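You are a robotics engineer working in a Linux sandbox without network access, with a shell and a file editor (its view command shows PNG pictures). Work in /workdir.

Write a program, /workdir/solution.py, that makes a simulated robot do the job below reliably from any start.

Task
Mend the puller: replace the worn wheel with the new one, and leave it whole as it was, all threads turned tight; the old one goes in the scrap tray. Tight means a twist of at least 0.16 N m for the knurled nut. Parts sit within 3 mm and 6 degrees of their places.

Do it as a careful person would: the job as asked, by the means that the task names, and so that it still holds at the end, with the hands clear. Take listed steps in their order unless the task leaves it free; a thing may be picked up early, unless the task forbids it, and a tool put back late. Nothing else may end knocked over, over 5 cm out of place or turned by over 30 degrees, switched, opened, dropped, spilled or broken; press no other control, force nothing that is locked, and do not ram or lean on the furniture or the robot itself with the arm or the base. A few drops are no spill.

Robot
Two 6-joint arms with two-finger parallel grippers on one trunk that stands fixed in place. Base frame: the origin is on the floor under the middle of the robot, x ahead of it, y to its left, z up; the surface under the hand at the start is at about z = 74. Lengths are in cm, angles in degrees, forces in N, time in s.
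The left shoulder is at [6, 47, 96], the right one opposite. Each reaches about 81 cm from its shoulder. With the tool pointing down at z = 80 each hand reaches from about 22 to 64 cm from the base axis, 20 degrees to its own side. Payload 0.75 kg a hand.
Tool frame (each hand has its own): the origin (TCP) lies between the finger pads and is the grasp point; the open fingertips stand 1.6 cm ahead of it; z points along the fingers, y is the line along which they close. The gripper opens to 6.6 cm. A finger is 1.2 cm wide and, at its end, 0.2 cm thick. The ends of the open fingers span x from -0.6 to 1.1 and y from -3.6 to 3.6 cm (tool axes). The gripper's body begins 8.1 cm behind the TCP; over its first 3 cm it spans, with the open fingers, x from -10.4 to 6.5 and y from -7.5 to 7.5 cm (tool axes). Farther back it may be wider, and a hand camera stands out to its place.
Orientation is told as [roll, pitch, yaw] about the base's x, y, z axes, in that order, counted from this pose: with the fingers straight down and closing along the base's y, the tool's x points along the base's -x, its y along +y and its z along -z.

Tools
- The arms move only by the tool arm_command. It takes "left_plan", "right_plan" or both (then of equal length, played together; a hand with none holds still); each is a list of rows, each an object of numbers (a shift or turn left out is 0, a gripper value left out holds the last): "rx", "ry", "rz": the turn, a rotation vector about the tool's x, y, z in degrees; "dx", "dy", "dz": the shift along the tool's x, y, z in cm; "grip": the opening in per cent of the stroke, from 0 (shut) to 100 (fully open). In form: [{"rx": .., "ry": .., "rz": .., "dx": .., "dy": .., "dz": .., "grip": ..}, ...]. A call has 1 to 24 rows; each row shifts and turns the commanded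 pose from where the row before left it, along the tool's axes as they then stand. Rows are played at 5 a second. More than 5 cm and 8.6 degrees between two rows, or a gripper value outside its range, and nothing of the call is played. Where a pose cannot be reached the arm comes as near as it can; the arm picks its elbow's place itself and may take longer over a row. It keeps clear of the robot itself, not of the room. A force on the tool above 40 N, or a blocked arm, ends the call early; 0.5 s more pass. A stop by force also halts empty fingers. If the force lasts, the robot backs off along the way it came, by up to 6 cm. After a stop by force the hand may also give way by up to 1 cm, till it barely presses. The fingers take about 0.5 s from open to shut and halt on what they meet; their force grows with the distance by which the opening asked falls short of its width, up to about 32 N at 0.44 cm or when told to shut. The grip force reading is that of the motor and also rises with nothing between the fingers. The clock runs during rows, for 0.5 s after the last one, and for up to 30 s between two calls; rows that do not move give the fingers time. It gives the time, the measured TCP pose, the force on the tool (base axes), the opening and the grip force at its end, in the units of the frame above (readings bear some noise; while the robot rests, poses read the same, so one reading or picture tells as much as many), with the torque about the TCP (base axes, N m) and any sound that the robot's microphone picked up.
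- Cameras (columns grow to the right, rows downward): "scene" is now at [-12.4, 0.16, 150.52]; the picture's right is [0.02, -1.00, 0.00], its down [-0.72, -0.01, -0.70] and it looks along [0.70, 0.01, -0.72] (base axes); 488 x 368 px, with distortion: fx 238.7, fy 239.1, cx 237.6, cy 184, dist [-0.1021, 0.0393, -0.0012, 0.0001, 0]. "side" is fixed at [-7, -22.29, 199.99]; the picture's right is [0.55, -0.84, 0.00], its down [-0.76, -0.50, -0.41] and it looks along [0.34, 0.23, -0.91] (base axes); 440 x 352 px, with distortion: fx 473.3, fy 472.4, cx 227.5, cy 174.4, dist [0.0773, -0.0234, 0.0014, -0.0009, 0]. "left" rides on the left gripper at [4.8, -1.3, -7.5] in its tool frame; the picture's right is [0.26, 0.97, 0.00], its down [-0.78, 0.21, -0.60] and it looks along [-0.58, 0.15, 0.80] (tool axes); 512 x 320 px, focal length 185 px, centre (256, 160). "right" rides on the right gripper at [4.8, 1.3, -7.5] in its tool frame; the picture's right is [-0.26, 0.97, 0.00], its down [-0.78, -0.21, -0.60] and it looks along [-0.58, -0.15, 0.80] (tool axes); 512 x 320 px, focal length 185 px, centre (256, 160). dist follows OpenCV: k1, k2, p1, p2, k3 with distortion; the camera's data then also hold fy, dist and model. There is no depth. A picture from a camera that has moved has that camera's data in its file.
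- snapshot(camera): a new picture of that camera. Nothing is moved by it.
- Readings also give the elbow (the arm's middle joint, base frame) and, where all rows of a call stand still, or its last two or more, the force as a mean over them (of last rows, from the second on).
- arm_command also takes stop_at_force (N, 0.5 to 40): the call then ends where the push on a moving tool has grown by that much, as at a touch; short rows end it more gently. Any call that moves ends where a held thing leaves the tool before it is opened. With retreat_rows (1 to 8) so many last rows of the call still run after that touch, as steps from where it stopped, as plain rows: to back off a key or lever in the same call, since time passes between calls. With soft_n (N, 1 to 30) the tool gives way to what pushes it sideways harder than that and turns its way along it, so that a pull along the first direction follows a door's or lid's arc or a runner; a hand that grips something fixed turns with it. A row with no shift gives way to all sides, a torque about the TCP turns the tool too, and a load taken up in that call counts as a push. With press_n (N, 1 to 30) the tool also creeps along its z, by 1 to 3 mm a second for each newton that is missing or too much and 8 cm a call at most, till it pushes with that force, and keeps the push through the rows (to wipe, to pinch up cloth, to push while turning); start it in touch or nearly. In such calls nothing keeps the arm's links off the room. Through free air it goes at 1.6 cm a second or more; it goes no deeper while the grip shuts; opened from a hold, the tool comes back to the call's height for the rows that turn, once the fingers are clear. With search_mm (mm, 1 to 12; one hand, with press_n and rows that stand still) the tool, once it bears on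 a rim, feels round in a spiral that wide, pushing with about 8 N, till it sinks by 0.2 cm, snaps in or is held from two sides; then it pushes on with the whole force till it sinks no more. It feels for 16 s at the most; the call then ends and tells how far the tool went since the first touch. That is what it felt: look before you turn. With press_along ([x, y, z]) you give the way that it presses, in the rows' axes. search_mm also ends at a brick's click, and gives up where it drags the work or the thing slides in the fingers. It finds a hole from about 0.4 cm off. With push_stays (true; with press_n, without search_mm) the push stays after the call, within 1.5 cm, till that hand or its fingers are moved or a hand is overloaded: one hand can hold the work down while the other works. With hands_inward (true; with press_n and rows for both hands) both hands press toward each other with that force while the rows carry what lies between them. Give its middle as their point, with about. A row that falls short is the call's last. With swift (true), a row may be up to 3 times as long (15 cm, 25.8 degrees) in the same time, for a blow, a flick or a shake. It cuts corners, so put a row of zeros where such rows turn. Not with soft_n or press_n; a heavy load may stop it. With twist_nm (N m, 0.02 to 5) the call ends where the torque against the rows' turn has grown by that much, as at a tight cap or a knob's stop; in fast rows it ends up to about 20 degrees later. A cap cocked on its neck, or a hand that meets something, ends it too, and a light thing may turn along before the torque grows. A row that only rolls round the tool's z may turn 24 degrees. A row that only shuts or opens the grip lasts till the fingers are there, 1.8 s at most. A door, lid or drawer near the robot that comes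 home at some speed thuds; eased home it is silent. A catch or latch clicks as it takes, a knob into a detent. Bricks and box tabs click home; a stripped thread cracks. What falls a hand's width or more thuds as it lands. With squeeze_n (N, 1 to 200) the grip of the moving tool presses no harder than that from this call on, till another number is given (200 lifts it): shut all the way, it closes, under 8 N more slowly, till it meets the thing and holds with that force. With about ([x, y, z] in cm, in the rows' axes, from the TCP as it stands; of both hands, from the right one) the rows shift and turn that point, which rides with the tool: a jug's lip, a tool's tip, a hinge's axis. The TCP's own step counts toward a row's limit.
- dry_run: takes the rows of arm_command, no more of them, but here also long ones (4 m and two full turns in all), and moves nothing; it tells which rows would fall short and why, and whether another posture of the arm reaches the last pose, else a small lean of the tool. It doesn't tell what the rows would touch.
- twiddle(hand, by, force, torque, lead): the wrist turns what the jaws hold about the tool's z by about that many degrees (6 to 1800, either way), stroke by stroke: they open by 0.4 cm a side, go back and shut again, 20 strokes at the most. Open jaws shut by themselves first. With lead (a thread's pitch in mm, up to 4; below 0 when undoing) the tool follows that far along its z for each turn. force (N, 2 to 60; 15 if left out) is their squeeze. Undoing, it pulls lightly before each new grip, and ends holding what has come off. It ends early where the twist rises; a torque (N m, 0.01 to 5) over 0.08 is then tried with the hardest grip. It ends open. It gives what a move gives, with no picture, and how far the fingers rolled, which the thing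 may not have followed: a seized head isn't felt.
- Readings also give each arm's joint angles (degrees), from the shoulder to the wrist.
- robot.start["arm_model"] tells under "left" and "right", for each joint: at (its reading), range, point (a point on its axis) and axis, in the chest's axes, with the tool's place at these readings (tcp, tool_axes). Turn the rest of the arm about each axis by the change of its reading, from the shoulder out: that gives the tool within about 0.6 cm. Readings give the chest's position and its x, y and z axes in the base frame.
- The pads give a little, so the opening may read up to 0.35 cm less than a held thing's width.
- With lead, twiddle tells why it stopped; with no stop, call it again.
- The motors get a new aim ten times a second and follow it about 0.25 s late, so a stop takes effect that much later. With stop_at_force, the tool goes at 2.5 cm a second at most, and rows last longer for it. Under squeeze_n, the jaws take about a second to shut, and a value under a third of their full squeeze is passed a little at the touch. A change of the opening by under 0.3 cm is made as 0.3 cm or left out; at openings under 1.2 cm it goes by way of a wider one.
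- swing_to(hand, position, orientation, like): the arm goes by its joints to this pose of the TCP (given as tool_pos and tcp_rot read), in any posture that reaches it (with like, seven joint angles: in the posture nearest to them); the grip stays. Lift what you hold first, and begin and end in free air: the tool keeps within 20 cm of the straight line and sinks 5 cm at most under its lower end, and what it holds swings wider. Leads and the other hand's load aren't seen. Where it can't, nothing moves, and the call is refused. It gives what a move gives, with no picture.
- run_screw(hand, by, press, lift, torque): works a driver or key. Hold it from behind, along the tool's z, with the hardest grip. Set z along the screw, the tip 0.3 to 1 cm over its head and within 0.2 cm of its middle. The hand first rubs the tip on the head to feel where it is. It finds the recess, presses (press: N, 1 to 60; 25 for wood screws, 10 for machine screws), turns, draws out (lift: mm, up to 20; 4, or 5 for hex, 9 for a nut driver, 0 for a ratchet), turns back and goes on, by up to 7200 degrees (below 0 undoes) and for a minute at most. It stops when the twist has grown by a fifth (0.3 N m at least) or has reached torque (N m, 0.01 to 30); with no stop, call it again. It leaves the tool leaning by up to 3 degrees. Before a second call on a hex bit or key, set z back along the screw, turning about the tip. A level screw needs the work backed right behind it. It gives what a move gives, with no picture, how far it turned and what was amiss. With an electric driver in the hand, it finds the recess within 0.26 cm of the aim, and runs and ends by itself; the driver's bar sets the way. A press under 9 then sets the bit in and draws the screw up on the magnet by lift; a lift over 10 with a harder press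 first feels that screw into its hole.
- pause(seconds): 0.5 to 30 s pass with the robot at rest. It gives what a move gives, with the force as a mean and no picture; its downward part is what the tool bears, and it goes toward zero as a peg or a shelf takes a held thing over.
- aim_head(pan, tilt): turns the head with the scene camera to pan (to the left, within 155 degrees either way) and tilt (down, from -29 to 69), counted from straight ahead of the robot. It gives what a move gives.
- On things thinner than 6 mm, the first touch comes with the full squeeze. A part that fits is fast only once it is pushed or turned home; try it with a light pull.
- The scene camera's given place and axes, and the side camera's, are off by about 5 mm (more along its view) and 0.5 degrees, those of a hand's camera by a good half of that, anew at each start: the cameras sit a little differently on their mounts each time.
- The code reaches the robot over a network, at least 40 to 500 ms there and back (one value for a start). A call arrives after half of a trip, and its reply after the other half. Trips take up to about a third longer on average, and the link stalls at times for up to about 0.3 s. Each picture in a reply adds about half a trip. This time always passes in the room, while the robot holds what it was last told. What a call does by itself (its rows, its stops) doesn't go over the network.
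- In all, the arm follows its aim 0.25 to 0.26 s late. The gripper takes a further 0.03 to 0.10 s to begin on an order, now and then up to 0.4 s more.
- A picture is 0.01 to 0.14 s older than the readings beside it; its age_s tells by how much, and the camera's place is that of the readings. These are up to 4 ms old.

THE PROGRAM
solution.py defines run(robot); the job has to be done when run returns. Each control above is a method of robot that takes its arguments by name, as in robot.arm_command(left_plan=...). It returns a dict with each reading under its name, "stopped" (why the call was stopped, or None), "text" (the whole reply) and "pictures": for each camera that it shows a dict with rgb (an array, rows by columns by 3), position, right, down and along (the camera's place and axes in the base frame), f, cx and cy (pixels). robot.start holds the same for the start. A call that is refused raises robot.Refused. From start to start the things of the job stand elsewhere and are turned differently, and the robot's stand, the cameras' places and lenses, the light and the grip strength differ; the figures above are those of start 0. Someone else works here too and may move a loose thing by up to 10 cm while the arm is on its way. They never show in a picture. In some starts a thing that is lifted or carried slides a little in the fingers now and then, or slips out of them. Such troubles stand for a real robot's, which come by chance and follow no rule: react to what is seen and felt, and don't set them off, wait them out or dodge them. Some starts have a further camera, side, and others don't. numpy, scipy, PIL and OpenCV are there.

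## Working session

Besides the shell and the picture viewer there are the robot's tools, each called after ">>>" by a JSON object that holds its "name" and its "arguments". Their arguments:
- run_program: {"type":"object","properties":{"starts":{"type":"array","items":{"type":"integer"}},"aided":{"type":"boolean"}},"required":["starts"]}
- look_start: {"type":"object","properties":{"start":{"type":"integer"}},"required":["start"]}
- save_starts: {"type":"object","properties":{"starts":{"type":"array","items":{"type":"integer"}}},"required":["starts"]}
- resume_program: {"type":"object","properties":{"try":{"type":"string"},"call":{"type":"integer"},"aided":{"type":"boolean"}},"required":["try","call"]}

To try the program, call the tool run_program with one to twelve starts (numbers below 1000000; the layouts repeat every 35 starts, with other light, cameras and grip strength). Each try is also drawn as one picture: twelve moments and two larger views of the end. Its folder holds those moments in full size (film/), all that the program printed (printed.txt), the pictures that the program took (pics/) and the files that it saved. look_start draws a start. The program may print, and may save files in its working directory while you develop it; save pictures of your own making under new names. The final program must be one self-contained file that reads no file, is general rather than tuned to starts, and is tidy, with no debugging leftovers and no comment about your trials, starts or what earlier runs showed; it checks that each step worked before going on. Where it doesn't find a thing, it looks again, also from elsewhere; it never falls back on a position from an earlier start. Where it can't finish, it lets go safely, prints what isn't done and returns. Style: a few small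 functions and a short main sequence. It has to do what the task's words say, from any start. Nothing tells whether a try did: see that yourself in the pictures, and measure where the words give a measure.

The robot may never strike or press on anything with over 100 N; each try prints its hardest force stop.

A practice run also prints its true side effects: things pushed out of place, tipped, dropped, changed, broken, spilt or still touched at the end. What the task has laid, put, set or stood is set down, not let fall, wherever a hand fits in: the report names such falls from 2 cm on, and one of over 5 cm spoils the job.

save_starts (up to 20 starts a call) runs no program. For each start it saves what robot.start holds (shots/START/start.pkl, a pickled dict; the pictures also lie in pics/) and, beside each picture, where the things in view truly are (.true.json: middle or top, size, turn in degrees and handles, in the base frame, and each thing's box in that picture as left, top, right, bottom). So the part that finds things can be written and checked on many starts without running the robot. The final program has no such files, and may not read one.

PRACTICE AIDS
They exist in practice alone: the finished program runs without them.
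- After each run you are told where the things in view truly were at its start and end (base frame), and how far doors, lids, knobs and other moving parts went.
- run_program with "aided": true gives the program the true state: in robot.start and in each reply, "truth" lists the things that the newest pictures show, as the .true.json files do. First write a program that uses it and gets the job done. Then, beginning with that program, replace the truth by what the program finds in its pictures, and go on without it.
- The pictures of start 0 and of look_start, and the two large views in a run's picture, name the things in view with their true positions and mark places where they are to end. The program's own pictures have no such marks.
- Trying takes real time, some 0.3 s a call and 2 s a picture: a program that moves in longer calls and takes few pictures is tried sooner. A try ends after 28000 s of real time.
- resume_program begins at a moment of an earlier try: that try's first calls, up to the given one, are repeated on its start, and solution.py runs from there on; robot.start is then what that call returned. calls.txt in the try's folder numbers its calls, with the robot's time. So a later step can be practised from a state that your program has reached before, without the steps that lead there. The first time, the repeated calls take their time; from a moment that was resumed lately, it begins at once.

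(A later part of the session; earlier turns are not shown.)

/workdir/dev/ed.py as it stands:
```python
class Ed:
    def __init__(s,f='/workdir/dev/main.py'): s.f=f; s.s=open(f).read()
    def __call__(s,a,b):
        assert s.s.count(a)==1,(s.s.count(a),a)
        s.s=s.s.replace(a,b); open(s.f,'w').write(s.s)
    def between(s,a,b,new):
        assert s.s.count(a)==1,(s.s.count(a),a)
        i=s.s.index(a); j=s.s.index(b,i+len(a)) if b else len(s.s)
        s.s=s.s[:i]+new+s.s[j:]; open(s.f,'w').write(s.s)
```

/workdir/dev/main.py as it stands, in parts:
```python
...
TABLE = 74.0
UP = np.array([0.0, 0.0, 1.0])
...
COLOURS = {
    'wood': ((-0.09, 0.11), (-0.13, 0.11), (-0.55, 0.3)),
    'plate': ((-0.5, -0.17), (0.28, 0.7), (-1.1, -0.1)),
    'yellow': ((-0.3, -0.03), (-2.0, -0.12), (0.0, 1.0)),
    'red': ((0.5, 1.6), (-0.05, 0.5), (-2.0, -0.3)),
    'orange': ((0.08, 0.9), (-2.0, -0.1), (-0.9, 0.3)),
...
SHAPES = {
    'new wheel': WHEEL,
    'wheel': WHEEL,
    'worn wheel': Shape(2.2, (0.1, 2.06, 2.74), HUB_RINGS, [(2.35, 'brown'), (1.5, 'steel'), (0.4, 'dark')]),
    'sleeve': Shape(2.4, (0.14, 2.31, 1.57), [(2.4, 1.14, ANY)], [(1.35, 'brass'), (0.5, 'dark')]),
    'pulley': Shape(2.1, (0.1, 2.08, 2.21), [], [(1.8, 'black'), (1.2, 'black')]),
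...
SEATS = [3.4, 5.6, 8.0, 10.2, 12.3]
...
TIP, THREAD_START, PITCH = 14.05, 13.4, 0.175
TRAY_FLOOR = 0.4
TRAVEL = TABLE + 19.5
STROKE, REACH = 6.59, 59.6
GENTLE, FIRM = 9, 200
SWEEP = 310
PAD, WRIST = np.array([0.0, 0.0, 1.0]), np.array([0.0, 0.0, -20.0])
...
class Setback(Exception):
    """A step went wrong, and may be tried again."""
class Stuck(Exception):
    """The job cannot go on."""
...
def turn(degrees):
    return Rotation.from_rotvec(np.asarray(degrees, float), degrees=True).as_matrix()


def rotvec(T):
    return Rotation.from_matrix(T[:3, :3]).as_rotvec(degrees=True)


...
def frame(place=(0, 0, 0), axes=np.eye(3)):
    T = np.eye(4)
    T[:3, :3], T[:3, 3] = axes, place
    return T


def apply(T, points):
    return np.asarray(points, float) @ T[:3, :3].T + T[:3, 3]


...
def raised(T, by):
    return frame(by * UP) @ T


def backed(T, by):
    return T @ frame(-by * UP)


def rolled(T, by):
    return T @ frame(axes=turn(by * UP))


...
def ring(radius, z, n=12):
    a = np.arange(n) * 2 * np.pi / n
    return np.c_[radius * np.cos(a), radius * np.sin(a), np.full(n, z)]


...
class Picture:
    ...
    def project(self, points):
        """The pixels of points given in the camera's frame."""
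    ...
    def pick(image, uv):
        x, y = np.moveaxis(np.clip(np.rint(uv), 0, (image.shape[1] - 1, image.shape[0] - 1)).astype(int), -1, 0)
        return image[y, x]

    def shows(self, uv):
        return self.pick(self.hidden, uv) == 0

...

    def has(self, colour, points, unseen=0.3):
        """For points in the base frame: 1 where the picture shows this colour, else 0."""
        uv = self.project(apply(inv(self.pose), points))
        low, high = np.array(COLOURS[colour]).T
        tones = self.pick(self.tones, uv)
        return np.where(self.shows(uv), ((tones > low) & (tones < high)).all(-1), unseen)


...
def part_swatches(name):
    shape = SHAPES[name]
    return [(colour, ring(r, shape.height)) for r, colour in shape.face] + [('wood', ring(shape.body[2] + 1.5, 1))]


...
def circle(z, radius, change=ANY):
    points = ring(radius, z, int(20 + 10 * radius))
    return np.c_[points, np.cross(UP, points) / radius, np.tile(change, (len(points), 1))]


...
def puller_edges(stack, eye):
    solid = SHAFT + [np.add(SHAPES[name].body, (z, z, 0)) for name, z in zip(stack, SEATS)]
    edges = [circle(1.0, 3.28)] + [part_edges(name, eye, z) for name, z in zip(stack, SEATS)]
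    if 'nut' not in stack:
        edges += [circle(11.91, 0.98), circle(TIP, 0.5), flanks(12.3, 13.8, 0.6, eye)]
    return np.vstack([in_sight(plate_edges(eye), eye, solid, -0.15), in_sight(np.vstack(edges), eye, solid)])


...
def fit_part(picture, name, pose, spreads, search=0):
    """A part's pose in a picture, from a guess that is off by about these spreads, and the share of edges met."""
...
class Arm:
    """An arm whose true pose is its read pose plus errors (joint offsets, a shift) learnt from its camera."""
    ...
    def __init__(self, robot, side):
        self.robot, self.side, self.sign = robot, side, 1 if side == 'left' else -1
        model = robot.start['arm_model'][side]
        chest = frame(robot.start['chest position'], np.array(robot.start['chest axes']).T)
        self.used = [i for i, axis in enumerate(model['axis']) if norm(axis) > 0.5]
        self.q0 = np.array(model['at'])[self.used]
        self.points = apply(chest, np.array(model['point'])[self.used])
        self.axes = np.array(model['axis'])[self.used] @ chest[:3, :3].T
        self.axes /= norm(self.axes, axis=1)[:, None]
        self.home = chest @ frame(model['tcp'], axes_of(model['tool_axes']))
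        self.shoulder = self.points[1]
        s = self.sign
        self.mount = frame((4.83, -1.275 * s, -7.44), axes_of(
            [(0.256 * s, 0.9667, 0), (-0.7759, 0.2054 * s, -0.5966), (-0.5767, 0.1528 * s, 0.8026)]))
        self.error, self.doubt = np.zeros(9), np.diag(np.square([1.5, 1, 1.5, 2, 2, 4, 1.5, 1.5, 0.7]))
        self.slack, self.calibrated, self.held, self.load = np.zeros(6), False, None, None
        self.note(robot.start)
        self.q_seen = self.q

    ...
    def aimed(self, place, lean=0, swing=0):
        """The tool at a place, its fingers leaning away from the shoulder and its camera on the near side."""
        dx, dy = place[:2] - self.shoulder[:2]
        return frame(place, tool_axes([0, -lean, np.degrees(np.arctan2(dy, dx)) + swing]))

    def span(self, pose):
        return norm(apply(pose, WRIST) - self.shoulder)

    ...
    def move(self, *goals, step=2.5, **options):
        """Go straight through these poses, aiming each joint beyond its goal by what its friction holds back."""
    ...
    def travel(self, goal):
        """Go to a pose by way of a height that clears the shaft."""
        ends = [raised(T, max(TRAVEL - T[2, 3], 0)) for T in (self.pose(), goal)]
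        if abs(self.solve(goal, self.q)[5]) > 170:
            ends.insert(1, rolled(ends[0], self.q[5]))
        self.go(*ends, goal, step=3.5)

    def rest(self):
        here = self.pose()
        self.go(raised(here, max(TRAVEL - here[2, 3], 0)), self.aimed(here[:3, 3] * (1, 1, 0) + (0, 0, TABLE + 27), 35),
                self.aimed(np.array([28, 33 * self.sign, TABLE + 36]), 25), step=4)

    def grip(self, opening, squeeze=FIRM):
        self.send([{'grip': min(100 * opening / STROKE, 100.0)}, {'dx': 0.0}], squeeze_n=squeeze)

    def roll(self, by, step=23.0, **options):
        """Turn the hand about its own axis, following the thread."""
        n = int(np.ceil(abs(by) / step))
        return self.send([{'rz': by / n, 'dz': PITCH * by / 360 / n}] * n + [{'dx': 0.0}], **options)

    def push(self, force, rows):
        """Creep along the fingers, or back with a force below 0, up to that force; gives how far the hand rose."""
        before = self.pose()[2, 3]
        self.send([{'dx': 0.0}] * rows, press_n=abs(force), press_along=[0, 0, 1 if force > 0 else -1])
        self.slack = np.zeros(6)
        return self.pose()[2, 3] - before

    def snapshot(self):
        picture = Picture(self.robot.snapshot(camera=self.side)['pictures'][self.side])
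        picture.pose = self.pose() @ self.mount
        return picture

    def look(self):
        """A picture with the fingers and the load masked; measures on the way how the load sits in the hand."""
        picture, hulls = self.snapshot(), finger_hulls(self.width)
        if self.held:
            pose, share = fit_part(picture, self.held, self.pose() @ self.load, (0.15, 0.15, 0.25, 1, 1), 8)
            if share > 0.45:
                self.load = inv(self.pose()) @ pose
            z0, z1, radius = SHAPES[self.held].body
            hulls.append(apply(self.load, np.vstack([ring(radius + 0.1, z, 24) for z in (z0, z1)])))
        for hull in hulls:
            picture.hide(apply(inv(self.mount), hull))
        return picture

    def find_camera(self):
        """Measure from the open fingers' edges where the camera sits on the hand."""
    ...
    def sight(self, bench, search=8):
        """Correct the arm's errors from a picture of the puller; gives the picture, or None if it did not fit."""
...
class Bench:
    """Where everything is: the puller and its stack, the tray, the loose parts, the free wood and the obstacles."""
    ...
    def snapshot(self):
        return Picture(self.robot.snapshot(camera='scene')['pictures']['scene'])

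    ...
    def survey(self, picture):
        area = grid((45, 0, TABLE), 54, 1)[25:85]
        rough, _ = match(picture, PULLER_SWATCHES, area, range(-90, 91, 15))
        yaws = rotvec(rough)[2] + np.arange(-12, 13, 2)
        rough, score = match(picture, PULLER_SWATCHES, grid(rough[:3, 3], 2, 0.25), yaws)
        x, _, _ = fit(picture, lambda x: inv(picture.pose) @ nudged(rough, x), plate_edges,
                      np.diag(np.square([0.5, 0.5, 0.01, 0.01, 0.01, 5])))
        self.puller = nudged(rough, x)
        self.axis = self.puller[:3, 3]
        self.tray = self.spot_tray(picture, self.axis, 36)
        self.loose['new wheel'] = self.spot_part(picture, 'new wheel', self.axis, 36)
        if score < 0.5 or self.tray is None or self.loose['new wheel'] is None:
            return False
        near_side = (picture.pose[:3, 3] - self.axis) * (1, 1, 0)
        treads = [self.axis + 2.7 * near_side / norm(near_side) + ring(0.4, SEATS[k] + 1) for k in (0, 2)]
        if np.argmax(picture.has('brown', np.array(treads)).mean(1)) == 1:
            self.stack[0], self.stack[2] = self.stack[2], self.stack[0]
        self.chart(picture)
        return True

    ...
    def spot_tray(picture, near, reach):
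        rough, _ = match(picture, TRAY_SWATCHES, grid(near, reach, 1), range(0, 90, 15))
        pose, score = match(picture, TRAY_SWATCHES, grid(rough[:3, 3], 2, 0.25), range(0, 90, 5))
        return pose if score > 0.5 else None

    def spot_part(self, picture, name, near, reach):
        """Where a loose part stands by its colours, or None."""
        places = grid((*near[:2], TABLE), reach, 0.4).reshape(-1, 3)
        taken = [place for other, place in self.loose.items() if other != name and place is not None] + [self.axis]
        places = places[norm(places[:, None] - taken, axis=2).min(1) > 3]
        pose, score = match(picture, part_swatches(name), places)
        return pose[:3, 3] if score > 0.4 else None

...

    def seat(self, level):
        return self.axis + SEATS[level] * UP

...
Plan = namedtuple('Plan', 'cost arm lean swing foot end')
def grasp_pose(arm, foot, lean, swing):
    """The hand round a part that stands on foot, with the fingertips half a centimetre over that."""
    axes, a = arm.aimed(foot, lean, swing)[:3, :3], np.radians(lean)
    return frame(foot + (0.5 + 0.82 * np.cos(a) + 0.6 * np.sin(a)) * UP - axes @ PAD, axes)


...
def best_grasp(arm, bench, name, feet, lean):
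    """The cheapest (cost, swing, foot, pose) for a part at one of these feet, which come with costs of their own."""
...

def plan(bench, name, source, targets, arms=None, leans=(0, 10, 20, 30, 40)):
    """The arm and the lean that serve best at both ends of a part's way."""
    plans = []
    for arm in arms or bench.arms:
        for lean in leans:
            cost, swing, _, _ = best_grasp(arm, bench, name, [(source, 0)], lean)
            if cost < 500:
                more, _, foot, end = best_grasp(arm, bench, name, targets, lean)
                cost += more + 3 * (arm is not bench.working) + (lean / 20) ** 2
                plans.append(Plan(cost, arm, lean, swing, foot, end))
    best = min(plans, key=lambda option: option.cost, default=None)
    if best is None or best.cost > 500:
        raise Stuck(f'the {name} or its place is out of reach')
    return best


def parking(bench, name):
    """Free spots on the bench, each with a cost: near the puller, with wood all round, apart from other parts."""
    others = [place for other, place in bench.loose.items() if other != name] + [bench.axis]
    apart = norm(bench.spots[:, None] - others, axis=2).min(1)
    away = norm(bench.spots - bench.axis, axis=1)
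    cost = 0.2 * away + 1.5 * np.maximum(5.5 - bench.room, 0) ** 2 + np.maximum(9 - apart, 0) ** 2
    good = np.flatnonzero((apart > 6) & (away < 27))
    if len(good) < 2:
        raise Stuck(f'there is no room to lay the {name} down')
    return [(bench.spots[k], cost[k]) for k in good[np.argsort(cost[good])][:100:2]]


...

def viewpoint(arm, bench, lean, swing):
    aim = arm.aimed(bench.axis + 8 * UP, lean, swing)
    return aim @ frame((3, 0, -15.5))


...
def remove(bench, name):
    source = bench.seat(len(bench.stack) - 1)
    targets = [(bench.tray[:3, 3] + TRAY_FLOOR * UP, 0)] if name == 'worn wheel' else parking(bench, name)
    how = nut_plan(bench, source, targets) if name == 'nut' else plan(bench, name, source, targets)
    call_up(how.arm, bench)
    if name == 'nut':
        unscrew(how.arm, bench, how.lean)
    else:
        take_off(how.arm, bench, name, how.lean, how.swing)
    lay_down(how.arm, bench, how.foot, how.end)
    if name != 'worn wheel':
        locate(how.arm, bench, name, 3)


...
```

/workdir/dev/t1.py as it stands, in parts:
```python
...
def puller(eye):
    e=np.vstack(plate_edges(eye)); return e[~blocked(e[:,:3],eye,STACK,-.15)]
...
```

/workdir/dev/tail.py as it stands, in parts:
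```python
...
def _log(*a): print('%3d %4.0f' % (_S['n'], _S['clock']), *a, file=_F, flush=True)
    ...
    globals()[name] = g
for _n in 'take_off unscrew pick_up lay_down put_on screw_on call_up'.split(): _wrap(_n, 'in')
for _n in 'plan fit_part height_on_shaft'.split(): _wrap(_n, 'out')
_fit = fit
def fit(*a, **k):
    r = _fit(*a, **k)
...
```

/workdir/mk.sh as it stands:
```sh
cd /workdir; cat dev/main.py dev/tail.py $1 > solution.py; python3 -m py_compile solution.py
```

```bash
cd /workdir && cat > /tmp/e.py <<'EOF'
import sys; sys.path.insert(0,'/workdir/dev')
from ed import Ed
e=Ed()
e("SWEEP = 310","SWEEP, TIGHT = 310, 0.3")
e('''        low, high = np.array(COLOURS[colour]).T
        tones = self.pick(self.tones, uv)
        return np.where(self.shows(uv), ((tones > low) & (tones < high)).all(-1), unseen)
''','''        low, high = np.array([COLOURS[name] for name in colours.split()]).transpose(2, 0, 1)
        tones = self.pick(self.tones, uv)[..., None, :]
        return np.where(self.shows(uv), ((tones > low) & (tones < high)).all(-1).any(-1), unseen)
''')
e('''    def has(self, colour, points, unseen=0.3):
        """For points in the base frame: 1 where the picture shows this colour, else 0."""''','''    def has(self, colours, points, unseen=0.3):
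        """For points in the base frame: 1 where the picture shows one of these colours, else 0."""''')
e('''    return [(colour, ring(r, shape.height)) for r, colour in shape.face] + [('wood', ring(shape.body[2] + 1.5, 1))]
''','''    ground = [('wood red plate', ring(shape.body[2] + 1.5, 1))]
    return [(colour, ring(r, shape.height)) for r, colour in shape.face] + ground
''')
e('''        self.slack, self.calibrated, self.held, self.load = np.zeros(6), False, None, None
''','''        self.slack, self.calibrated = np.zeros(6), False
        self.held, self.load, self.lean = None, None, 0
''')
e('''            pose, share = fit_part(picture, self.held, self.pose() @ self.load, (0.15, 0.15, 0.25, 1, 1), 8)
            if share > 0.45:
                self.load = inv(self.pose()) @ pose
''','''            for spreads, search in (((0.15, 0.15, 0.05, 1, 1), 8), ((0.4, 0.4, 0.4, 6, 6), 20)):
                pose, share = fit_part(picture, self.held, self.pose() @ self.load, spreads, search)
                if share > 0.55:
                    self.load = inv(self.pose()) @ pose
                    break
''')
e('''    def seat(self, level):''','''    def in_tray(self, place):
        return abs(apply(inv(self.tray), place)[:2]).max() < 4.5

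    def ground(self, place):
        """The point of the bench, the tray's floor or the puller's plate that lies under a place."""
        on_plate = abs(apply(inv(self.puller), place)[:2]).max() < 5.5
        return np.r_[place[:2], TABLE + 0.8 * on_plate + TRAY_FLOOR * self.in_tray(place)]

    def seat(self, level):''')
e('''        taken = [place for other, place in self.loose.items() if other != name and place is not None] + [self.axis]
        places = places[norm(places[:, None] - taken, axis=2).min(1) > 3]
''','''        taken = [place for other, place in self.loose.items() if other != name] + [self.axis]
        places = places[norm(places[:, None] - taken, axis=2).min(1) > 3]
''')
e('''        self.loose['new wheel'] = self.spot_part(picture, 'new wheel', self.axis, 36)
        if score < 0.5 or self.tray is None or self.loose['new wheel'] is None:
            return False
''','''        spare = self.spot_part(picture, 'new wheel', self.axis, 36)
        if score < 0.5 or self.tray is None or spare is None:
            return False
        self.loose['new wheel'] = spare
''')
e.between('def plan(bench','def parking','''def nut_hand(bench):
    """The nut is turned by the nearer arm, with the least lean that its reach allows."""
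    arm, foot = min(bench.arms, key=lambda arm: norm(arm.shoulder - bench.axis)), bench.axis + THREAD_START * UP
    return arm, next((lean for lean in range(15) if arm.span(grasp_pose(arm, foot, lean, 0)) < REACH), 15)


def plan(bench, name, source, targets, hands):
    """Among these (arm, lean), the one that serves best at both ends of a part's way; None if none does."""
    plans = []
    for arm, lean in hands:
        cost, swing = best_grasp(arm, bench, name, [(source, 0)], lean)[:2] if source is not None else (0, 0)
        if cost < 500:
            more, _, foot, end = best_grasp(arm, bench, name, targets, lean)
            cost += more + 3 * (arm is not bench.working) + (lean / 20) ** 2
            plans.append(Plan(cost, arm, lean, swing, foot, end))
    return min((option for option in plans if option.cost < 500), key=lambda option: option.cost, default=None)


''')
e('''    good = np.flatnonzero((apart > 6) & (away < 27))
''','''    if name == 'nut':
        cost += np.maximum(norm((bench.spots - nut_hand(bench)[0].shoulder)[:, :2], axis=1) - 52, 0) ** 2
    good = np.flatnonzero((apart > 6) & (away < 27))
''')
e.between('def viewpoint(',None,'''def viewpoints(arm, place):
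    """Poses from which the hand's camera sees a place from several sides."""
    lean = np.clip(3 * (norm((place - arm.shoulder)[:2]) - 57), 12, 35)
    for more, swing in ((0, 0), (3, 35), (3, -35), (8, 15), (8, -15), (15, 0)):
        yield arm.aimed(place + 8 * UP, lean + more, swing) @ frame((3, 0, -15.5))


def call_up(arm, bench):
    """Make this the working arm; the first time, it finds its camera and its errors from views of the puller."""
    if bench.working is not arm:
        (bench.working or bench.arms[arm.sign > 0]).rest()
        bench.working = arm
    if arm.calibrated:
        return
    camera_found, views = False, 0
    for pose in viewpoints(arm, bench.axis):
        arm.travel(pose)
        camera_found = camera_found or arm.find_camera()
        views += bool(camera_found and arm.sight(bench, 14 if views else 33))
        if views == 3:
            break
    if not views:
        raise Stuck(f'the {arm.side} hand does not see the puller')
    arm.calibrated = True


def stand_off(pose):
    """The hand drawn back along its fingers till it clears the shaft."""
    return backed(pose, np.clip((TRAVEL - 2 - pose[2, 3]) / -pose[2, 2], 3, 16))


def carrying(arm, foot, planned):
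    """The hand's pose, near the planned one, that holds the load upright on this foot."""
    axes = planned[:3, :3] @ arm.load[:3, :3]
    return frame(foot, turn(np.degrees(np.cross(axes[:, 2], UP))) @ axes) @ inv(arm.load)


def height_on_shaft(picture, bench, name, guess):
    """How high the foot of a part on the shaft is, or None if the picture does not show it there."""
    pose, share = fit_part(picture, name, frame(bench.axis + guess * UP), (0.06, 0.06, 0.5, 1, 1), 8)
    return pose[2, 3] - TABLE if share > 0.5 else None


def check_seated(arm, bench):
    """Draw the open hand back and see that the stack's top part sits in its place."""
    name, seat = bench.stack[-1], SEATS[len(bench.stack) - 1]
    arm.go(stand_off(arm.pose()), step=1.5)
    picture = arm.sight(bench)
    height = picture and height_on_shaft(picture, bench, name, seat)
    if not height or abs(height - seat) > 0.45:
        raise Setback(f'the {name} is not seen in its place')


def locate(arm, bench, name, reach):
    """Find a loose part with the hand's camera near where it was last seen."""
    picture = arm.look()
    rough = bench.spot_part(picture, name, bench.loose[name], reach)
    if rough is not None:
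        pose, share = fit_part(picture, name, frame(bench.ground(rough)), (0.5, 0.5, 0.1, 0.5, 0.5), 6)
        if share > 0.5:
            bench.loose[name] = bench.ground(pose[:3, 3])
            return True
    return False


def close_on(arm, name, foot, squeeze=FIRM):
    arm.grip(0, squeeze)
    if abs(arm.width + 0.1 - 2 * SHAPES[name].body[2]) > 0.35:
        raise Setback(f'the fingers did not close on the {name}')
    arm.held, arm.load = name, inv(arm.pose()) @ frame(foot)
    arm.load[1, 3] = 0


def let_go(arm):
    arm.held = None
    arm.grip(STROKE)


def reach_stack(arm, bench, grasp):
    arm.travel(stand_off(grasp))
    if not arm.sight(bench):
        raise Setback('the stack does not look as it should')
    arm.go(backed(grasp, 2.5))
    arm.sight(bench, 0)
    arm.go(backed(grasp, 1), step=1)
    arm.go(grasp, step=0.5)


def take_off(arm, bench, name, lean, swing):
    """Slide the top part off the shaft, held so lightly that it can right itself instead of jamming."""
    foot = bench.seat(len(bench.stack) - 1)
    grasp = grasp_pose(arm, foot, lean, swing)
    reach_stack(arm, bench, grasp)
    close_on(arm, name, foot, GENTLE)
    bench.stack.pop()
    arm.go(carrying(arm, foot + 1.5 * UP, grasp), step=0.75)
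    arm.go(carrying(arm, bench.axis + (TIP + 2) * UP, grasp), step=1.5)
    arm.grip(0)


def pick_up(arm, bench, name, lean, swing):
    def grasp():
        return grasp_pose(arm, bench.loose[name], lean, swing)
    planned = bench.loose[name]
    for go, back, reach in ((arm.travel, 11, 12), (arm.go, 4, 2)):
        go(backed(grasp(), back))
        if not locate(arm, bench, name, reach) or norm(bench.loose[name] - planned) > 2.5:
            raise Setback(f'the {name} is not where it was')
    arm.go(backed(grasp(), 1.5), step=1)
    arm.go(grasp(), step=0.5)
    close_on(arm, name, bench.loose[name])
    del bench.loose[name]
    arm.go(raised(arm.pose(), 3), step=1)


def lay_down(arm, bench, foot, planned):
    name = arm.held
    arm.travel(carrying(arm, foot + 4.5 * UP, planned))
    picture = arm.look()
    if name == 'worn wheel':
        tray = bench.spot_tray(picture, foot, 12)
        if tray is None or norm((tray[:3, 3] - foot)[:2]) > 1.8:
            raise Setback('the tray is not where it was')
    arm.go(carrying(arm, foot + 1.2 * UP, planned), step=1.2)
    arm.move(carrying(arm, foot - 0.25 * UP, planned), step=0.5)
    reached = (arm.pose() @ arm.load)[:3, 3]
    if reached[2] > foot[2] + 1:
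        bench.room[norm(bench.spots - foot, axis=1) < 6] = 0
        raise Setback(f'something lies where the {name} was to go')
    bench.loose[name] = bench.ground(reached)
    let_go(arm)
    arm.go(backed(arm.pose(), 7), step=1.5)
    if not locate(arm, bench, name, 3):
        raise Setback(f'the {name} is not seen where it was laid')


def line_up(arm, bench, planned):
    """Bring the load just over the shaft's tip; gives the hand's pose for any height of the load."""
    def at(z):
        return carrying(arm, bench.axis + z * UP, planned)
    arm.travel(backed(at(5.5), 12 / -planned[2, 2]) @ frame((2.5, 0, 0)))
    if not arm.sight(bench):
        raise Setback('the stack does not look as it should')
    arm.go(at(TIP + 2.5))
    arm.sight(bench)
    arm.go(at(TIP + 1.3), step=0.6)
    arm.go(at(TIP + 0.4), step=0.4)
    return at


def put_on(arm, bench, planned):
    name, seat = arm.held, SEATS[len(bench.stack)]
    at = line_up(arm, bench, planned)
    arm.grip(0, GENTLE)
    for z in sorted({12.7, 11.2, seat + 1, seat - 0.2}, reverse=True):
        arm.go(at(z), step=0.4 if z > 11 else 1)
        if arm.pose()[2, 3] > at(z)[2, 3] + 1:
            raise Setback(f'the {name} does not slide down the shaft')
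    let_go(arm)
    bench.stack.append(name)
    check_seated(arm, bench)


# ---------------------------------------------------------------- the nut

def nut_follows(arm):
    """Pull lightly at the held nut; tells whether it comes along."""
    return arm.push(-4, 8) > 0.4


def regrip_nut(arm, bench, lean, height, roll):
    """Open, roll the hand back to this side of its range, and grip the nut again."""
    let_go(arm)
    arm.roll(roll + arm.q[5])
    grasp = rolled(grasp_pose(arm, bench.axis + height * UP, lean, 0), roll)
    arm.go(raised(grasp, 1))
    arm.go(grasp, step=0.5)
    close_on(arm, 'nut', bench.axis + height * UP)


def unscrew(arm, bench, lean):
    """Turn the nut off in strokes; ends holding it over the shaft."""
    reach_stack(arm, bench, grasp_pose(arm, bench.seat(4) + 0.5 * UP, lean, 0))
    for stroke in range(12):
        regrip_nut(arm, bench, lean, min(SEATS[4] + stroke * PITCH * SWEEP / 360, THREAD_START), SWEEP / 2)
        arm.roll(-SWEEP)
        if nut_follows(arm):
            bench.stack.pop()
            arm.go(raised(arm.pose(), 2), step=1)
            arm.roll(arm.q[5])
            return
    let_go(arm)
    raise Stuck('the nut does not come off')


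def start_nut(arm, bench, planned):
    """Press the nut onto the thread and turn it a little; it is let go only once it withstands a pull."""
    line_up(arm, bench, planned)
    arm.push(6, 16)
    arm.roll(arm.q[5] + SWEEP / 2, press_n=5)
    if nut_follows(arm):
        raise Setback('the nut did not catch the thread')
    bench.stack.append('nut')


def twist_tight(arm):
    """Turn on by small steps; tells whether the twist got to its mark."""
    for _ in range(12):
        if arm.q[5] < -169:
            break
        arm.roll(3)
        if -arm.torque @ arm.pose()[:3, 2] > TIGHT:
            return True
    return False


def tighten(arm, bench, lean):
    for stroke in range(12):
        regrip_nut(arm, bench, lean, max(THREAD_START - (stroke + 0.5) * PITCH * SWEEP / 360, SEATS[4]), -SWEEP / 2)
        if not arm.roll(SWEEP, step=13.5, twist_nm=0.2) and twist_tight(arm):
            let_go(arm)
            arm.roll(arm.q[5])
            return check_seated(arm, bench)
    let_go(arm)
    raise Stuck('the nut does not get tight')


# ---------------------------------------------------------------- the steps of the job

def fetch(bench, name, targets, hands=None):
    """Get a part into a hand, from wherever it is; gives the plan for its way on, or None if there is none."""
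    if bench.working and bench.working.held:
        return plan(bench, name, None, targets, [(bench.working, bench.working.lean)])
    on_shaft = name in bench.stack
    hands = hands or [(arm, lean) for arm in bench.arms for lean in (0, 10, 20, 30, 40)]
    how = plan(bench, name, bench.seat(len(bench.stack) - 1) if on_shaft else bench.loose[name], targets, hands)
    if how:
        call_up(how.arm, bench)
        how.arm.lean = how.lean
        if on_shaft and name == 'nut':
            unscrew(how.arm, bench, how.lean)
        else:
            (take_off if on_shaft else pick_up)(how.arm, bench, name, how.lean, how.swing)
    return how


def set_aside(bench, name, hands=None):
    """Lay a part on a free spot of the bench, or the worn wheel in the tray."""
    targets = [(bench.ground(bench.tray[:3, 3]), 0)] if name == 'worn wheel' else parking(bench, name)
    how = fetch(bench, name, targets, hands)
    if how is None:
        raise Stuck(f'the {name} or a place for it is out of reach')
    lay_down(how.arm, bench, how.foot, how.end)


def remove(bench, name):
    if name not in bench.loose or (name == 'worn wheel' and not bench.in_tray(bench.loose[name])):
        set_aside(bench, name, [nut_hand(bench)] if name == 'nut' else None)


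def install(bench, name):
    arm, lean = nut_hand(bench)
    if name not in bench.stack:
        how = fetch(bench, name, [(bench.seat(len(bench.stack)), 0)], [(arm, lean)] if name == 'nut' else None)
        if how is None:
            set_aside(bench, name)
            raise Setback(f'the {name} had to be brought within reach')
        (start_nut if name == 'nut' else put_on)(how.arm, bench, how.end)
    elif name == 'nut':
        call_up(arm, bench)
        reach_stack(arm, bench, grasp_pose(arm, bench.axis + THREAD_START * UP, lean, 0))
    if name == 'nut':
        tighten(arm, bench, lean)


def on_shaft(arm, bench, name):
    """Look at the puller; tells whether this part is on top of its stack."""
    seat = SEATS[len(bench.stack)] + 0.5 * (name == 'nut')
    for pose in viewpoints(arm, bench.axis):
        arm.travel(pose)
        picture = arm.sight(bench, 14)
        if picture:
            return not arm.held and height_on_shaft(picture, bench, name, seat) is not None
    raise Stuck('the puller does not look as it should')


def search(arm, bench, name):
    """Look for a loose part from several sides, farther and farther round its last place."""
    for pose, reach in zip(viewpoints(arm, bench.loose[name]), (12, 12, 12, 22, 22, 30)):
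        arm.travel(pose)
        if locate(arm, bench, name, reach):
            return
    raise Stuck(f'the {name} is not to be found')


def recover(bench, name):
    """After a setback: bring the hand clear and find out where the part and the tray are."""
    arm = bench.working
    last = bench.ground(arm.pose()[:3, 3])
    if name in bench.stack:
        bench.stack.remove(name)
        arm.held = None
    if arm.held:
        arm.move(raised(arm.pose(), max(TRAVEL - arm.pose()[2, 3], 0)), step=1.5)
        arm.grip(0)
    else:
        let_go(arm)
        arm.move(stand_off(arm.pose()))
    if name not in bench.loose and on_shaft(arm, bench, name):
        bench.stack.append(name)
    elif not arm.held:
        bench.loose.setdefault(name, last)
        search(arm, bench, name)
    if name == 'worn wheel':
        tray = bench.spot_tray(bench.snapshot(), bench.tray[:3, 3], 14)
        bench.tray = bench.tray if tray is None else tray


def persist(step, bench, name):
    """Do a step; after a setback, take stock and try it again."""
    for attempt in range(7):
        try:
            if attempt:
                recover(bench, name)
            return step(bench, name)
        except Setback as setback:
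            print(f'Setback: {setback}.')
    raise Stuck(f'the {name} could not be moved')


def run(robot):
    bench = Bench(robot)
    above = bench.stack[bench.stack.index('worn wheel') + 1:]
    for name in above[::-1] + ['worn wheel']:
        persist(remove, bench, name)
    for name in ['new wheel'] + above:
        persist(install, bench, name)
    bench.working.rest()
''')
e=Ed('/workdir/dev/tail.py')
e("'take_off unscrew pick_up lay_down put_on screw_on call_up'","'take_off unscrew pick_up lay_down put_on start_nut tighten recover search'")
e('''_fit = fit
''','''_print = print
def print(*a, **k):
    if 'file' not in k: _log('PRINT', *a)
    _print(*a, **k)
_push = Arm.push
def _pu(self, f, n):
    r = _push(self, f, n); _log('   push', f, 'rose %.2f' % r, 'at', self.pose()[:3, 3] - _S['axis'], 'F', self.force); return r
Arm.push = _pu
_fit = fit
''')
EOF
python3 /tmp/e.py; sh mk.sh
```

```text
(no output)
```

>>> {"name": "run_program", "arguments": {"starts": [1,2,3], "aided": true}}

```text
start 1: the program ran to its end; ended at 577 s after 305 calls; force stops 0; side effects: none; picture: runs/021_start1/film.png
truly, at the start (base frame, cm): wheel middle [39.4, 18.4, 75.1], turned -142.0 degrees; spacer sleeve middle [43.5, 5.5, 80.8], turned -90.0 degrees; wheel middle [43.5, 5.5, 83.1], turned -90.0 degrees; toothed pulley middle [43.5, 5.5, 85.2], turned -90.0 degrees; knurled nut middle [43.5, 5.5, 87.3], turned -90.0 degrees; worn wheel middle [43.5, 5.5, 78.5], turned -90.0 degrees; scrap tray top [44.5, -9.7, 74.4], turned -90.0 degrees; binding thread cone middle [33.5, -24.2, 82.4], turned -40.0 degrees; binding thread cone middle [46.0, -24.2, 82.4], turned 10.0 degrees; scrap tray middle [44.5, -9.7, 75.5], turned -90.0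 degrees; binding thread cone middle [58.5, -24.2, 82.4], turned -90.0 degrees; square post middle [55.0, -34.7, 86.6], turned -90.0 degrees
truly, at the end (base frame, cm): wheel middle [43.5, 5.5, 78.5], turned -119.0 degrees; spacer sleeve middle [43.5, 5.5, 80.8], turned -90.0 degrees; wheel middle [43.5, 5.5, 83.1], turned -90.0 degrees; toothed pulley middle [43.5, 5.5, 85.2], turned -89.0 degrees; knurled nut middle [43.5, 5.5, 87.3], turned 119.0 degrees; worn wheel middle [44.5, -9.7, 75.5], turned 169.0 degrees; scrap tray top [44.6, -9.6, 74.4], turned -90.0 degrees; binding thread cone middle [33.5, -24.2, 82.4], turned -40.0 degrees; binding thread cone middle [46.0, -24.2, 82.4], turned 10.0 degrees; square post middle [55.0, -34.7, 86.6], turned -90.0 degrees; thread guide bar middle [32.0, -53.2, 75.8], turned -90.0 degrees; bar rest middle [32.0, -53.2, 74.7], turned -90.0 degrees; square post middle [61.0, -34.7, 86.6], turned -90.0 degrees; binding thread cone middle [58.5, -24.2, 82.4], turned -90.0 degrees; thread stand foot middle [45.0, -53.2, 79.7], turned -90.0 degrees
truly, parts that move: door lever turns from 0 (shut) to 40 (open) degrees: -0 at the start, -0 to -0 on the way, -0 at the end

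start 2: the program ran to its end; ended at 562 s after 304 calls; force stops 0; side effects: none; picture: runs/021_start2/film.png
truly, at the start (base frame, cm): wheel middle [30.4, 16.0, 75.1], turned -19.0 degrees; wheel middle [38.5, 0.5, 83.1], turned -90.0 degrees; toothed pulley middle [38.5, 0.5, 85.2], turned -90.0 degrees; knurled nut middle [38.5, 0.5, 87.3], turned -90.0 degrees; worn wheel middle [38.5, 0.5, 78.5], turned -90.0 degrees; scrap tray top [39.5, -14.7, 74.4], turned -90.0 degrees; binding thread cone middle [28.5, -29.2, 82.4], turned -40.0 degrees; binding thread cone middle [41.0, -29.2, 82.4], turned 10.0 degrees; scrap tray middle [39.5, -14.7, 75.5], turned -90.0 degrees; binding thread cone middle [53.5, -29.2, 82.4], turned -90.0 degrees; square post middle [50.0, -39.7, 86.6], turned -90.0 degrees; puller leaflet middle [61.0, -0.1, 87.3], turned -98.0 degrees; square post middle [56.0, -39.7, 86.6], turned -90.0 degrees
truly, at the end (base frame, cm): wheel middle [38.5, 0.5, 78.5], turned -61.0 degrees; spacer sleeve middle [38.5, 0.5, 80.8], turned -77.0 degrees; wheel middle [38.5, 0.5, 83.1], turned -111.0 degrees; toothed pulley middle [38.5, 0.5, 85.2], turned -111.0 degrees; knurled nut middle [38.5, 0.5, 87.4], turned 135.0 degrees; worn wheel middle [39.8, -14.6, 75.5], turned -155.0 degrees; scrap tray top [39.5, -14.7, 74.4], turned -90.0 degrees; binding thread cone middle [28.5, -29.2, 82.4], turned -40.0 degrees; binding thread cone middle [41.0, -29.2, 82.4], turned 10.0 degrees; square post middle [50.0, -39.7, 86.6], turned -90.0 degrees; square post middle [56.0, -39.7, 86.6], turned -90.0 degrees; binding thread cone middle [53.5, -29.2, 82.4], turned -90.0 degrees; thread guide bar middle [27.0, -58.2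, 75.8], turned -90.0 degrees; scrap tray middle [39.5, -14.7, 75.5], turned -90.0 degrees; bar rest middle [27.0, -58.2, 74.7], turned -90.0 degrees; post holder middle [53.0, -39.7, 75.6], turned 0.0 degrees

start 3: the program ran to its end; ended at 227 s after 123 calls; force stops 0; side effects: none; picture: runs/021_start3/film.png
truly, at the start (base frame, cm): wheel middle [37.0, 18.6, 75.1], turned 126.0 degrees; wheel middle [38.5, 0.5, 83.1], turned -90.0 degrees; toothed pulley middle [38.5, 0.5, 85.2], turned -90.0 degrees; knurled nut middle [38.5, 0.5, 87.3], turned -90.0 degrees; worn wheel middle [38.5, 0.5, 78.5], turned -90.0 degrees; scrap tray top [39.5, -14.7, 74.4], turned -90.0 degrees; binding thread cone middle [28.5, -29.2, 82.4], turned -40.0 degrees; binding thread cone middle [41.0, -29.2, 82.4], turned 10.0 degrees; scrap tray middle [39.5, -14.7, 75.5], turned -90.0 degrees; binding thread cone middle [53.5, -29.2, 82.4], turned -90.0 degrees; puller leaflet middle [61.3, 1.2, 87.3], turned -85.0 degrees; square post middle [50.0, -39.7, 86.6], turned -90.0 degrees; square post middle [56.0, -39.7, 86.6], turned -90.0 degrees; post holder middle [53.0, -39.7, 75.6], turned 0.0 degrees
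truly, at the end (base frame, cm): wheel middle [37.0, 18.6, 75.1], turned 126.0 degrees; wheel middle [38.5, 0.5, 83.1], turned -90.0 degrees; toothed pulley middle [38.5, 0.5, 85.2], turned -90.0 degrees; knurled nut middle [38.5, 0.5, 88.1], turned 40.0 degrees; worn wheel middle [38.5, 0.5, 78.5], turned -90.0 degrees; scrap tray top [39.5, -14.7, 74.4], turned -90.0 degrees; scrap tray middle [39.5, -14.7, 75.5], turned -90.0 degrees; puller leaflet middle [61.3, 1.2, 87.3], turned -85.0 degrees; binding thread cone middle [41.0, -29.2, 82.4], turned 10.0 degrees; binding thread cone middle [28.5, -29.2, 82.4], turned -40.0 degrees; binding thread cone middle [53.5, -29.2, 82.4], turned -90.0 degrees; square post middle [50.0, -39.7, 86.6], turned -90.0 degrees; square post middle [56.0, -39.7, 86.6], turned -90.0 degrees
Setback: the stack does not look as it should.
Setback: the stack does not look as it should.
Setback: the right arm was held up on its way.
Setback: the right arm was held up on its way.
Setback: the right arm was held up on its way.
Setback: the right arm was held up on its way.
Setback: the right arm was held up on its way.
<run_path>.Stuck: the nut could not be moved
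```

```bash
cd /workdir; cut -c1-200 runs/021_start3/log.txt | grep -v "match\|grip" | sed -n 1,75p
```

```text
  1    0    TRUE wheel [-1.5 18.1  0. ] tilt 0 yaw 126.0; wheel [0. 0. 8.] tilt 0 yaw -90.0; toothed pulley [ 0.    0.   10.15] tilt 0 yaw -90.0; knurled nut [ 0.   0.  12.3] tilt 0 yaw -90.0; worn wh
  1    0 survey True [38.44 -0.4  74.  ] {'new wheel': array([37.24, 17.8 , 74.  ])} [ 39.24 -15.61  74.  ]
  1    0    plan nut -> (11.40,right,0,0,[ 27.94 -10.9   74.  ],[ 27.94 -10.9   76.32])
  2    7    l move [-10.44  33.4   36.  ] miss [-0.36  0.12 -0.06] 0.7 F [ 0.6 -0.8 -2.7] w 6.61
  3   10    r move [-3.52 -5.05 22.54] miss [ 0.08 -0.12 -0.06] 0.4 F [ 0.6 -0.1  2.9] w 6.61
  4   10    fit3 share 0.89 [ 0.11  0.01 -0.11]
  5   10    fit9 share 0.55 [-0.55 -0.32 -0.15  2.91  1.96  5.41  0.3   0.08  0.49]
  6   14    r move [ 0.02 -6.91 22.2 ] miss [-0.03  0.05  0.02] 0.4 F [-5.3 -4.9 -1.2] w 6.61
  7   14    fit9 share 0.66 [-0.04 -0.41 -0.32  0.78  2.54  6.68  0.33  1.01  0.71]
  8   19    r move [-6.49 -2.38 22.2 ] miss [ 0.01 -0.01 -0.03] 0.4 F [-3.  -6.2 -1.3] w 6.61
  9   19    fit9 share 0.67 [ 2.86 -0.59  2.55  1.33 -1.59  5.92  2.26 -1.81  0.31]
 10   23    r move [-2.76 -7.64 21.54] miss [ 0.02 -0.03 -0.36] 0.3 F [ 3.5  5.4 -0.8] w 6.61
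 11   23    TRUE spacer sleeve [0.  0.  5.6] tilt 0 yaw -90.0
 11   23    fit9 share 0.84 [-0.63 -0.18  0.12  0.03 -0.99 -3.93  0.23 -0.19 -0.36]
 11   23 == unscrew right  0
 12   27    r move [ 0.    0.   18.12] miss [-0.    0.19  0.21] 0.4 F [1.3 1.7 1.6] w 6.61
 13   27    fit9 share 0.52 [-1.83 -1.2   0.61  1.29  1.62 -2.92 -0.81  0.73 -0.06]
 13   27 PRINT Setback: the stack does not look as it should.
 13   27 == recover  nut
 15   30    r move [-0.04  0.16 21.25] miss [-0.02  0.01  0.07] 0.2 F [-2.4 -1.8 -2.5] w 6.61
 16   32    r move [-3.52 -5.05 22.54] miss [ 0.15 -0.06 -0.42] 0.5 F [4.7 7.3 1.4] w 6.61
 17   32    fit9 share 0.75 [-0.49  0.15  0.56  1.   -0.58 -0.27 -0.31  0.1   0.22]
 17   32    fit_part nut -> ([38.37 -0.34 86.42],0.98)
 17   32    height_on_shaft nut -> 12.42
 17   32    plan nut -> (8.40,right,0,0,[ 27.94 -10.9   74.  ],[ 27.94 -10.9   76.32])
 17   32 == unscrew right  0
 18   35    r move [ 0.    0.   18.12] miss [-0.18 -0.1   0.11] 0.4 F [-2.2 -4.7  0.9] w 6.61
 19   35    fit9 share 0.47 [-1.74 -0.52 -0.41  0.67  1.28 -2.35 -1.01  0.31 -0.17]
 19   35 PRINT Setback: the stack does not look as it should.
 19   35 == recover  nut
 21   39    r move [-0.19 -0.11 21.21] miss [0.1  0.17 0.32] 0.5 F [-6.3 -9.8 -2.7] w 6.61
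 22   40    r move [-3.52 -5.05 22.54] miss [ 0.15 -0.13 -0.38] 0.7 F [5.4 7.9 1.1] w 6.61
 23   40    fit9 share 0.79 [-0.13 -0.11  0.21  0.24 -0.26 -0.25 -0.02 -0.08 -0.03]
 23   40    fit_part nut -> ([38.4  -0.37 86.39],0.91)
 23   40    height_on_shaft nut -> 12.39
 23   40    plan nut -> (8.40,right,0,0,[ 27.94 -10.9   74.  ],[ 27.94 -10.9   76.32])
 23   40 == unscrew right  0
 24   43    r move [ 0.    0.   18.12] miss [-0.14 -0.08  0.61] 0.6 F [-2.3 -3.8  0.5] w 6.61
 25   43    fit9 share 0.61 [-1.82  1.09 -1.12  0.63  0.56 -2.32 -1.34  0.01 -0.01]
 26   45    r move [ 0.    0.   17.62] miss [-0.06  0.24 -0.01] 0.1 F [ -6.8 -10.8  -1.5] w 6.61
 27   45    fit9 share 0.65 [-0.36  0.24 -0.6   0.21  0.09 -0.52 -0.28 -0.07 -0.03]
 28   48    r move [ 0.    0.   16.12] miss [-0.05  0.06  0.13] 0.2 F [2.6 4.5 2. ] w 6.61
 29   49    r move [ 0.    0.   15.12] miss [0.06 0.05 0.01] 0.1 F [-0.6  0.5  2.8] w 6.61
 31   53    roll 151 [-0.16, 0.03, 0.02] [-1.3, -2.6, 1.8] j6 146.5
 32   55    r move [ 0.    0.   15.62] miss [-0.03  0.1  -0.25] 0.3 F [ 2.   4.  -1.9] w 6.61
 33   56    r move [ 0.    0.   14.62] miss [-0.1  -0.06 -0.18] 0.2 F [ 8.3 13.  -0.3] w 6.61
 35   62    roll -310 [0.13, -0.04, -0.03] [7.1, 12.5, 0.0] j6 -158.1
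 36   64    push -4 rose 0.01 at [-0.09  0.1  14.66] F [ 6.9 11.7 -4. ]
 38   67    roll -4 [-0.09, 0.01, 0.02] [3.9, 7.3, -0.9] j6 -162.4
 39   69    !! ['right hand out of reach, approached as far as the arm can: row 3 (row 3: joint 6 at its end (1 is at the shoulder); short by 0.2 cm and 4.0 degrees)']
 39   69    r move [ 0.    0.   15.77] miss [-0.01 -0.04 -0.55] 33.7 F [ 2.2  3.2 -0.7] w 6.61
 39   69 PRINT Setback: the right arm was held up on its way.
 39   69 == recover  nut
 41   72    r move [-0.03 -0.03 18.25] miss [-0.09 -0.11 -0.41] 0.4 F [ 1.3  1.4 -3.2] w 6.61
 43   80    r move [-3.52 -5.05 22.54] miss [-0.05 -0.03  0.5 ] 0.8 F [ 4.   6.  -0.7] w 6.61
 44   80    TRUE knurled nut [ 0.   0.  12.5] tilt 0 yaw -136.0
 44   80    fit9 share 0.85 [ 0.12 -0.38  0.17  0.18 -0.69 -0.01  0.04 -0.02 -0.03]
 44   80    fit_part nut -> ([38.43 -0.4  86.53],0.96)
 44   80    height_on_shaft nut -> 12.53
 44   80    plan nut -> (8.40,right,0,0,[ 27.94 -10.9   74.  ],[ 27.94 -10.9   76.32])
 44   80 == unscrew right  0
 45   83    r move [ 0.    0.   18.12] miss [0.06 0.25 1.34] 1.0 F [0.3 1.4 2. ] w 6.61
 46   83    fit9 share 0.73 [-0.42  0.11  0.28  0.15  0.06 -0.46 -0.3  -0.07 -0.1 ]
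 47   85    r move [ 0.    0.   17.62] miss [ 0.14 -0.13 -0.84] 0.5 F [1.6 1.2 2.1] w 6.61
 48   85    fit9 share 0.76 [-0.22 -0.   -0.05  0.19 -0.25 -0.28 -0.16 -0.03  0.02]
 49   87    r move [ 0.    0.   16.12] miss [-0.16 -0.01 -0.13] 0.3 F [2.3 2.4 1.7] w 6.61
 50   89    r move [ 0.    0.   15.12] miss [-0.    0.03  0.07] 0.1 F [1.8 1.5 1.7] w 6.61
 52   93    roll 151 [0.09, -0.02, 0.0] [-1.9, -3.8, 1.1] j6 146.7
 53   94    r move [ 0.    0.   15.62] miss [ 0.05  0.01 -0.04] 0.5 F [-1.7 -2.5 -2.3] w 6.61
 54   96    r move [ 0.    0.   14.62] miss [-0.04 -0.14 -0.54] 0.4 F [ 6.8 11.5  0.1] w 6.61
 56  101    roll -310 [0.19, -0.09, -0.02] [0.1, 0.4, -9.1] j6 -158.1
 57  104    push -4 rose 0.00 at [-0.09  0.02 14.3 ] F [ 2.   2.8 -6.4]
 59  107    roll -4 [-0.15, 0.04, -0.03] [5.4, 10.1, 0.7] j6 -162.0
 60  108    !! ['right hand out of reach, approached as far as the arm can: row 3 (row 3: joint 6 at its end (1 is at the shoulder); short by 0.1 cm and 4.0 degrees)']
 60  108    r move [ 0.    0.   15.77] miss [-0.05 -0.14 -1.11] 33.4 F [4.5 7.9 0.1] w 6.61
```

```bash
cd /workdir && ls runs/021_start3/pics | head -8; cat mont.py | head -30; cat > dev/off.py <<'EOF'
import sys, pickle, glob, json, numpy as np, cv2
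sys.path.insert(0,'/workdir'); sys.path.insert(0,'/workdir/dev')
from PIL import Image
import main as M
from main import *
np.set_printoptions(precision=2, suppress=True, linewidth=200)
def load(run):
    P=pickle.load(open(f'/workdir/runs/{run}/log.pkl','rb'))
    files=sorted(f for f in glob.glob(f'/workdir/runs/{run}/pics/*.png') if ('left' in f or 'right' in f) and not f.split('/')[-1].startswith('000'))
    assert len(files)==len(P),(len(files),len(P))
    for p,f in zip(P,files): p['file']=f
    return P
def pic(p):
    d=dict(p['data']); d['rgb']=np.array(Image.open(p['file']).convert('RGB')); q=Picture(d); q.pose=p['pose']@p['mount']; return q
def draw(q,items,s=2):
    im=cv2.resize(q.rgb.astype(np.uint8),None,fx=s,fy=s,interpolation=cv2.INTER_CUBIC)
    for T,model,col in items:
        C=inv(q.pose)@T; e=model(inv(C)[:3,3]); uv=q.project(apply(C,e[:,:3]))
        for u in uv: cv2.circle(im,tuple(int(x) for x in np.clip((u+0.5)*s,-9999,9999)),1,col,-1)
    return im
def save(ims,cols=2,f='/workdir/v/a.png'):
    while len(ims)%cols: ims.append(ims[0]*0)
    Image.fromarray(np.vstack([np.hstack(ims[i:i+cols]) for i in range(0,len(ims),cols)])).save(f)
def state(run,n):
    d, arms, working, c0 = pickle.loads(pickle.load(open('/workdir/runs/%s/ck.pkl' % run, 'rb'))[n])
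    b = Bench.__new__(Bench); b.__dict__.update(d); b.robot = None; b.arms = []
    for x in arms:
        a = Arm.__new__(Arm); a.__dict__.update(x); a.robot = None; b.arms.append(a)
    b.working = next((a for a in b.arms if a.side == working), None)
    return b
EOF
python3 - <<'EOF'
import sys; sys.path.insert(0,'/workdir/dev')
from off import *
P=load('021_start3')
print(rotvec(P[0]['puller']), P[0]['puller'][:3,3])
save([draw(pic(p),[(p['puller'],lambda e:puller_edges(p['stack'],e),(0,255,0))],1) for p in P[1:7]],2)
EOF
```

```text
000_left.json
000_left.png
000_right.json
000_right.png
000_scene.json
000_scene.png
000_side.json
000_side.png
import sys,cv2,numpy as np
def mont(ims,cols,out,scale=1,labels=None):
    ims=[cv2.resize(i,None,fx=scale,fy=scale,interpolation=cv2.INTER_CUBIC if scale>1 else cv2.INTER_AREA) for i in ims]
    h=max(i.shape[0] for i in ims);w=max(i.shape[1] for i in ims)
    rows=(len(ims)+cols-1)//cols
    M=np.zeros((rows*h,cols*w,3),np.uint8)
    for k,i in enumerate(ims):
        y,x=k//cols*h,k%cols*w
        M[y:y+i.shape[0],x:x+i.shape[1]]=i
        if labels: 
            cv2.putText(M,str(labels[k]),(x+3,y+14),0,0.5,(0,0,0),3)
            cv2.putText(M,str(labels[k]),(x+3,y+14),0,0.5,(0,255,255),1)
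    cv2.imwrite(out,M)
def crop(f,x0,y0,x1,y1,s,grid=10):
    im=cv2.imread(f) if isinstance(f,str) else f
    c=cv2.resize(im[y0:y1,x0:x1],None,fx=s,fy=s,interpolation=cv2.INTER_CUBIC)
    if grid:
        for x in range((x0+grid-1)//grid*grid,x1,grid):
            X=int((x-x0+.5)*s); cv2.line(c,(X,0),(X,6),(0,255,0),1)
            if x%(2*grid)==0: cv2.putText(c,str(x),(X-12,18),0,0.4,(0,255,0),1)
        for y in range((y0+grid-1)//grid*grid,y1,grid):
            Y=int((y-y0+.5)*s); cv2.line(c,(0,Y),(6,Y),(0,255,0),1)
            if y%(2*grid)==0: cv2.putText(c,str(y),(8,Y+4),0,0.4,(0,255,0),1)
    return c
[ 0.   -0.   -1.11] [38.44 -0.4  74.  ]
```

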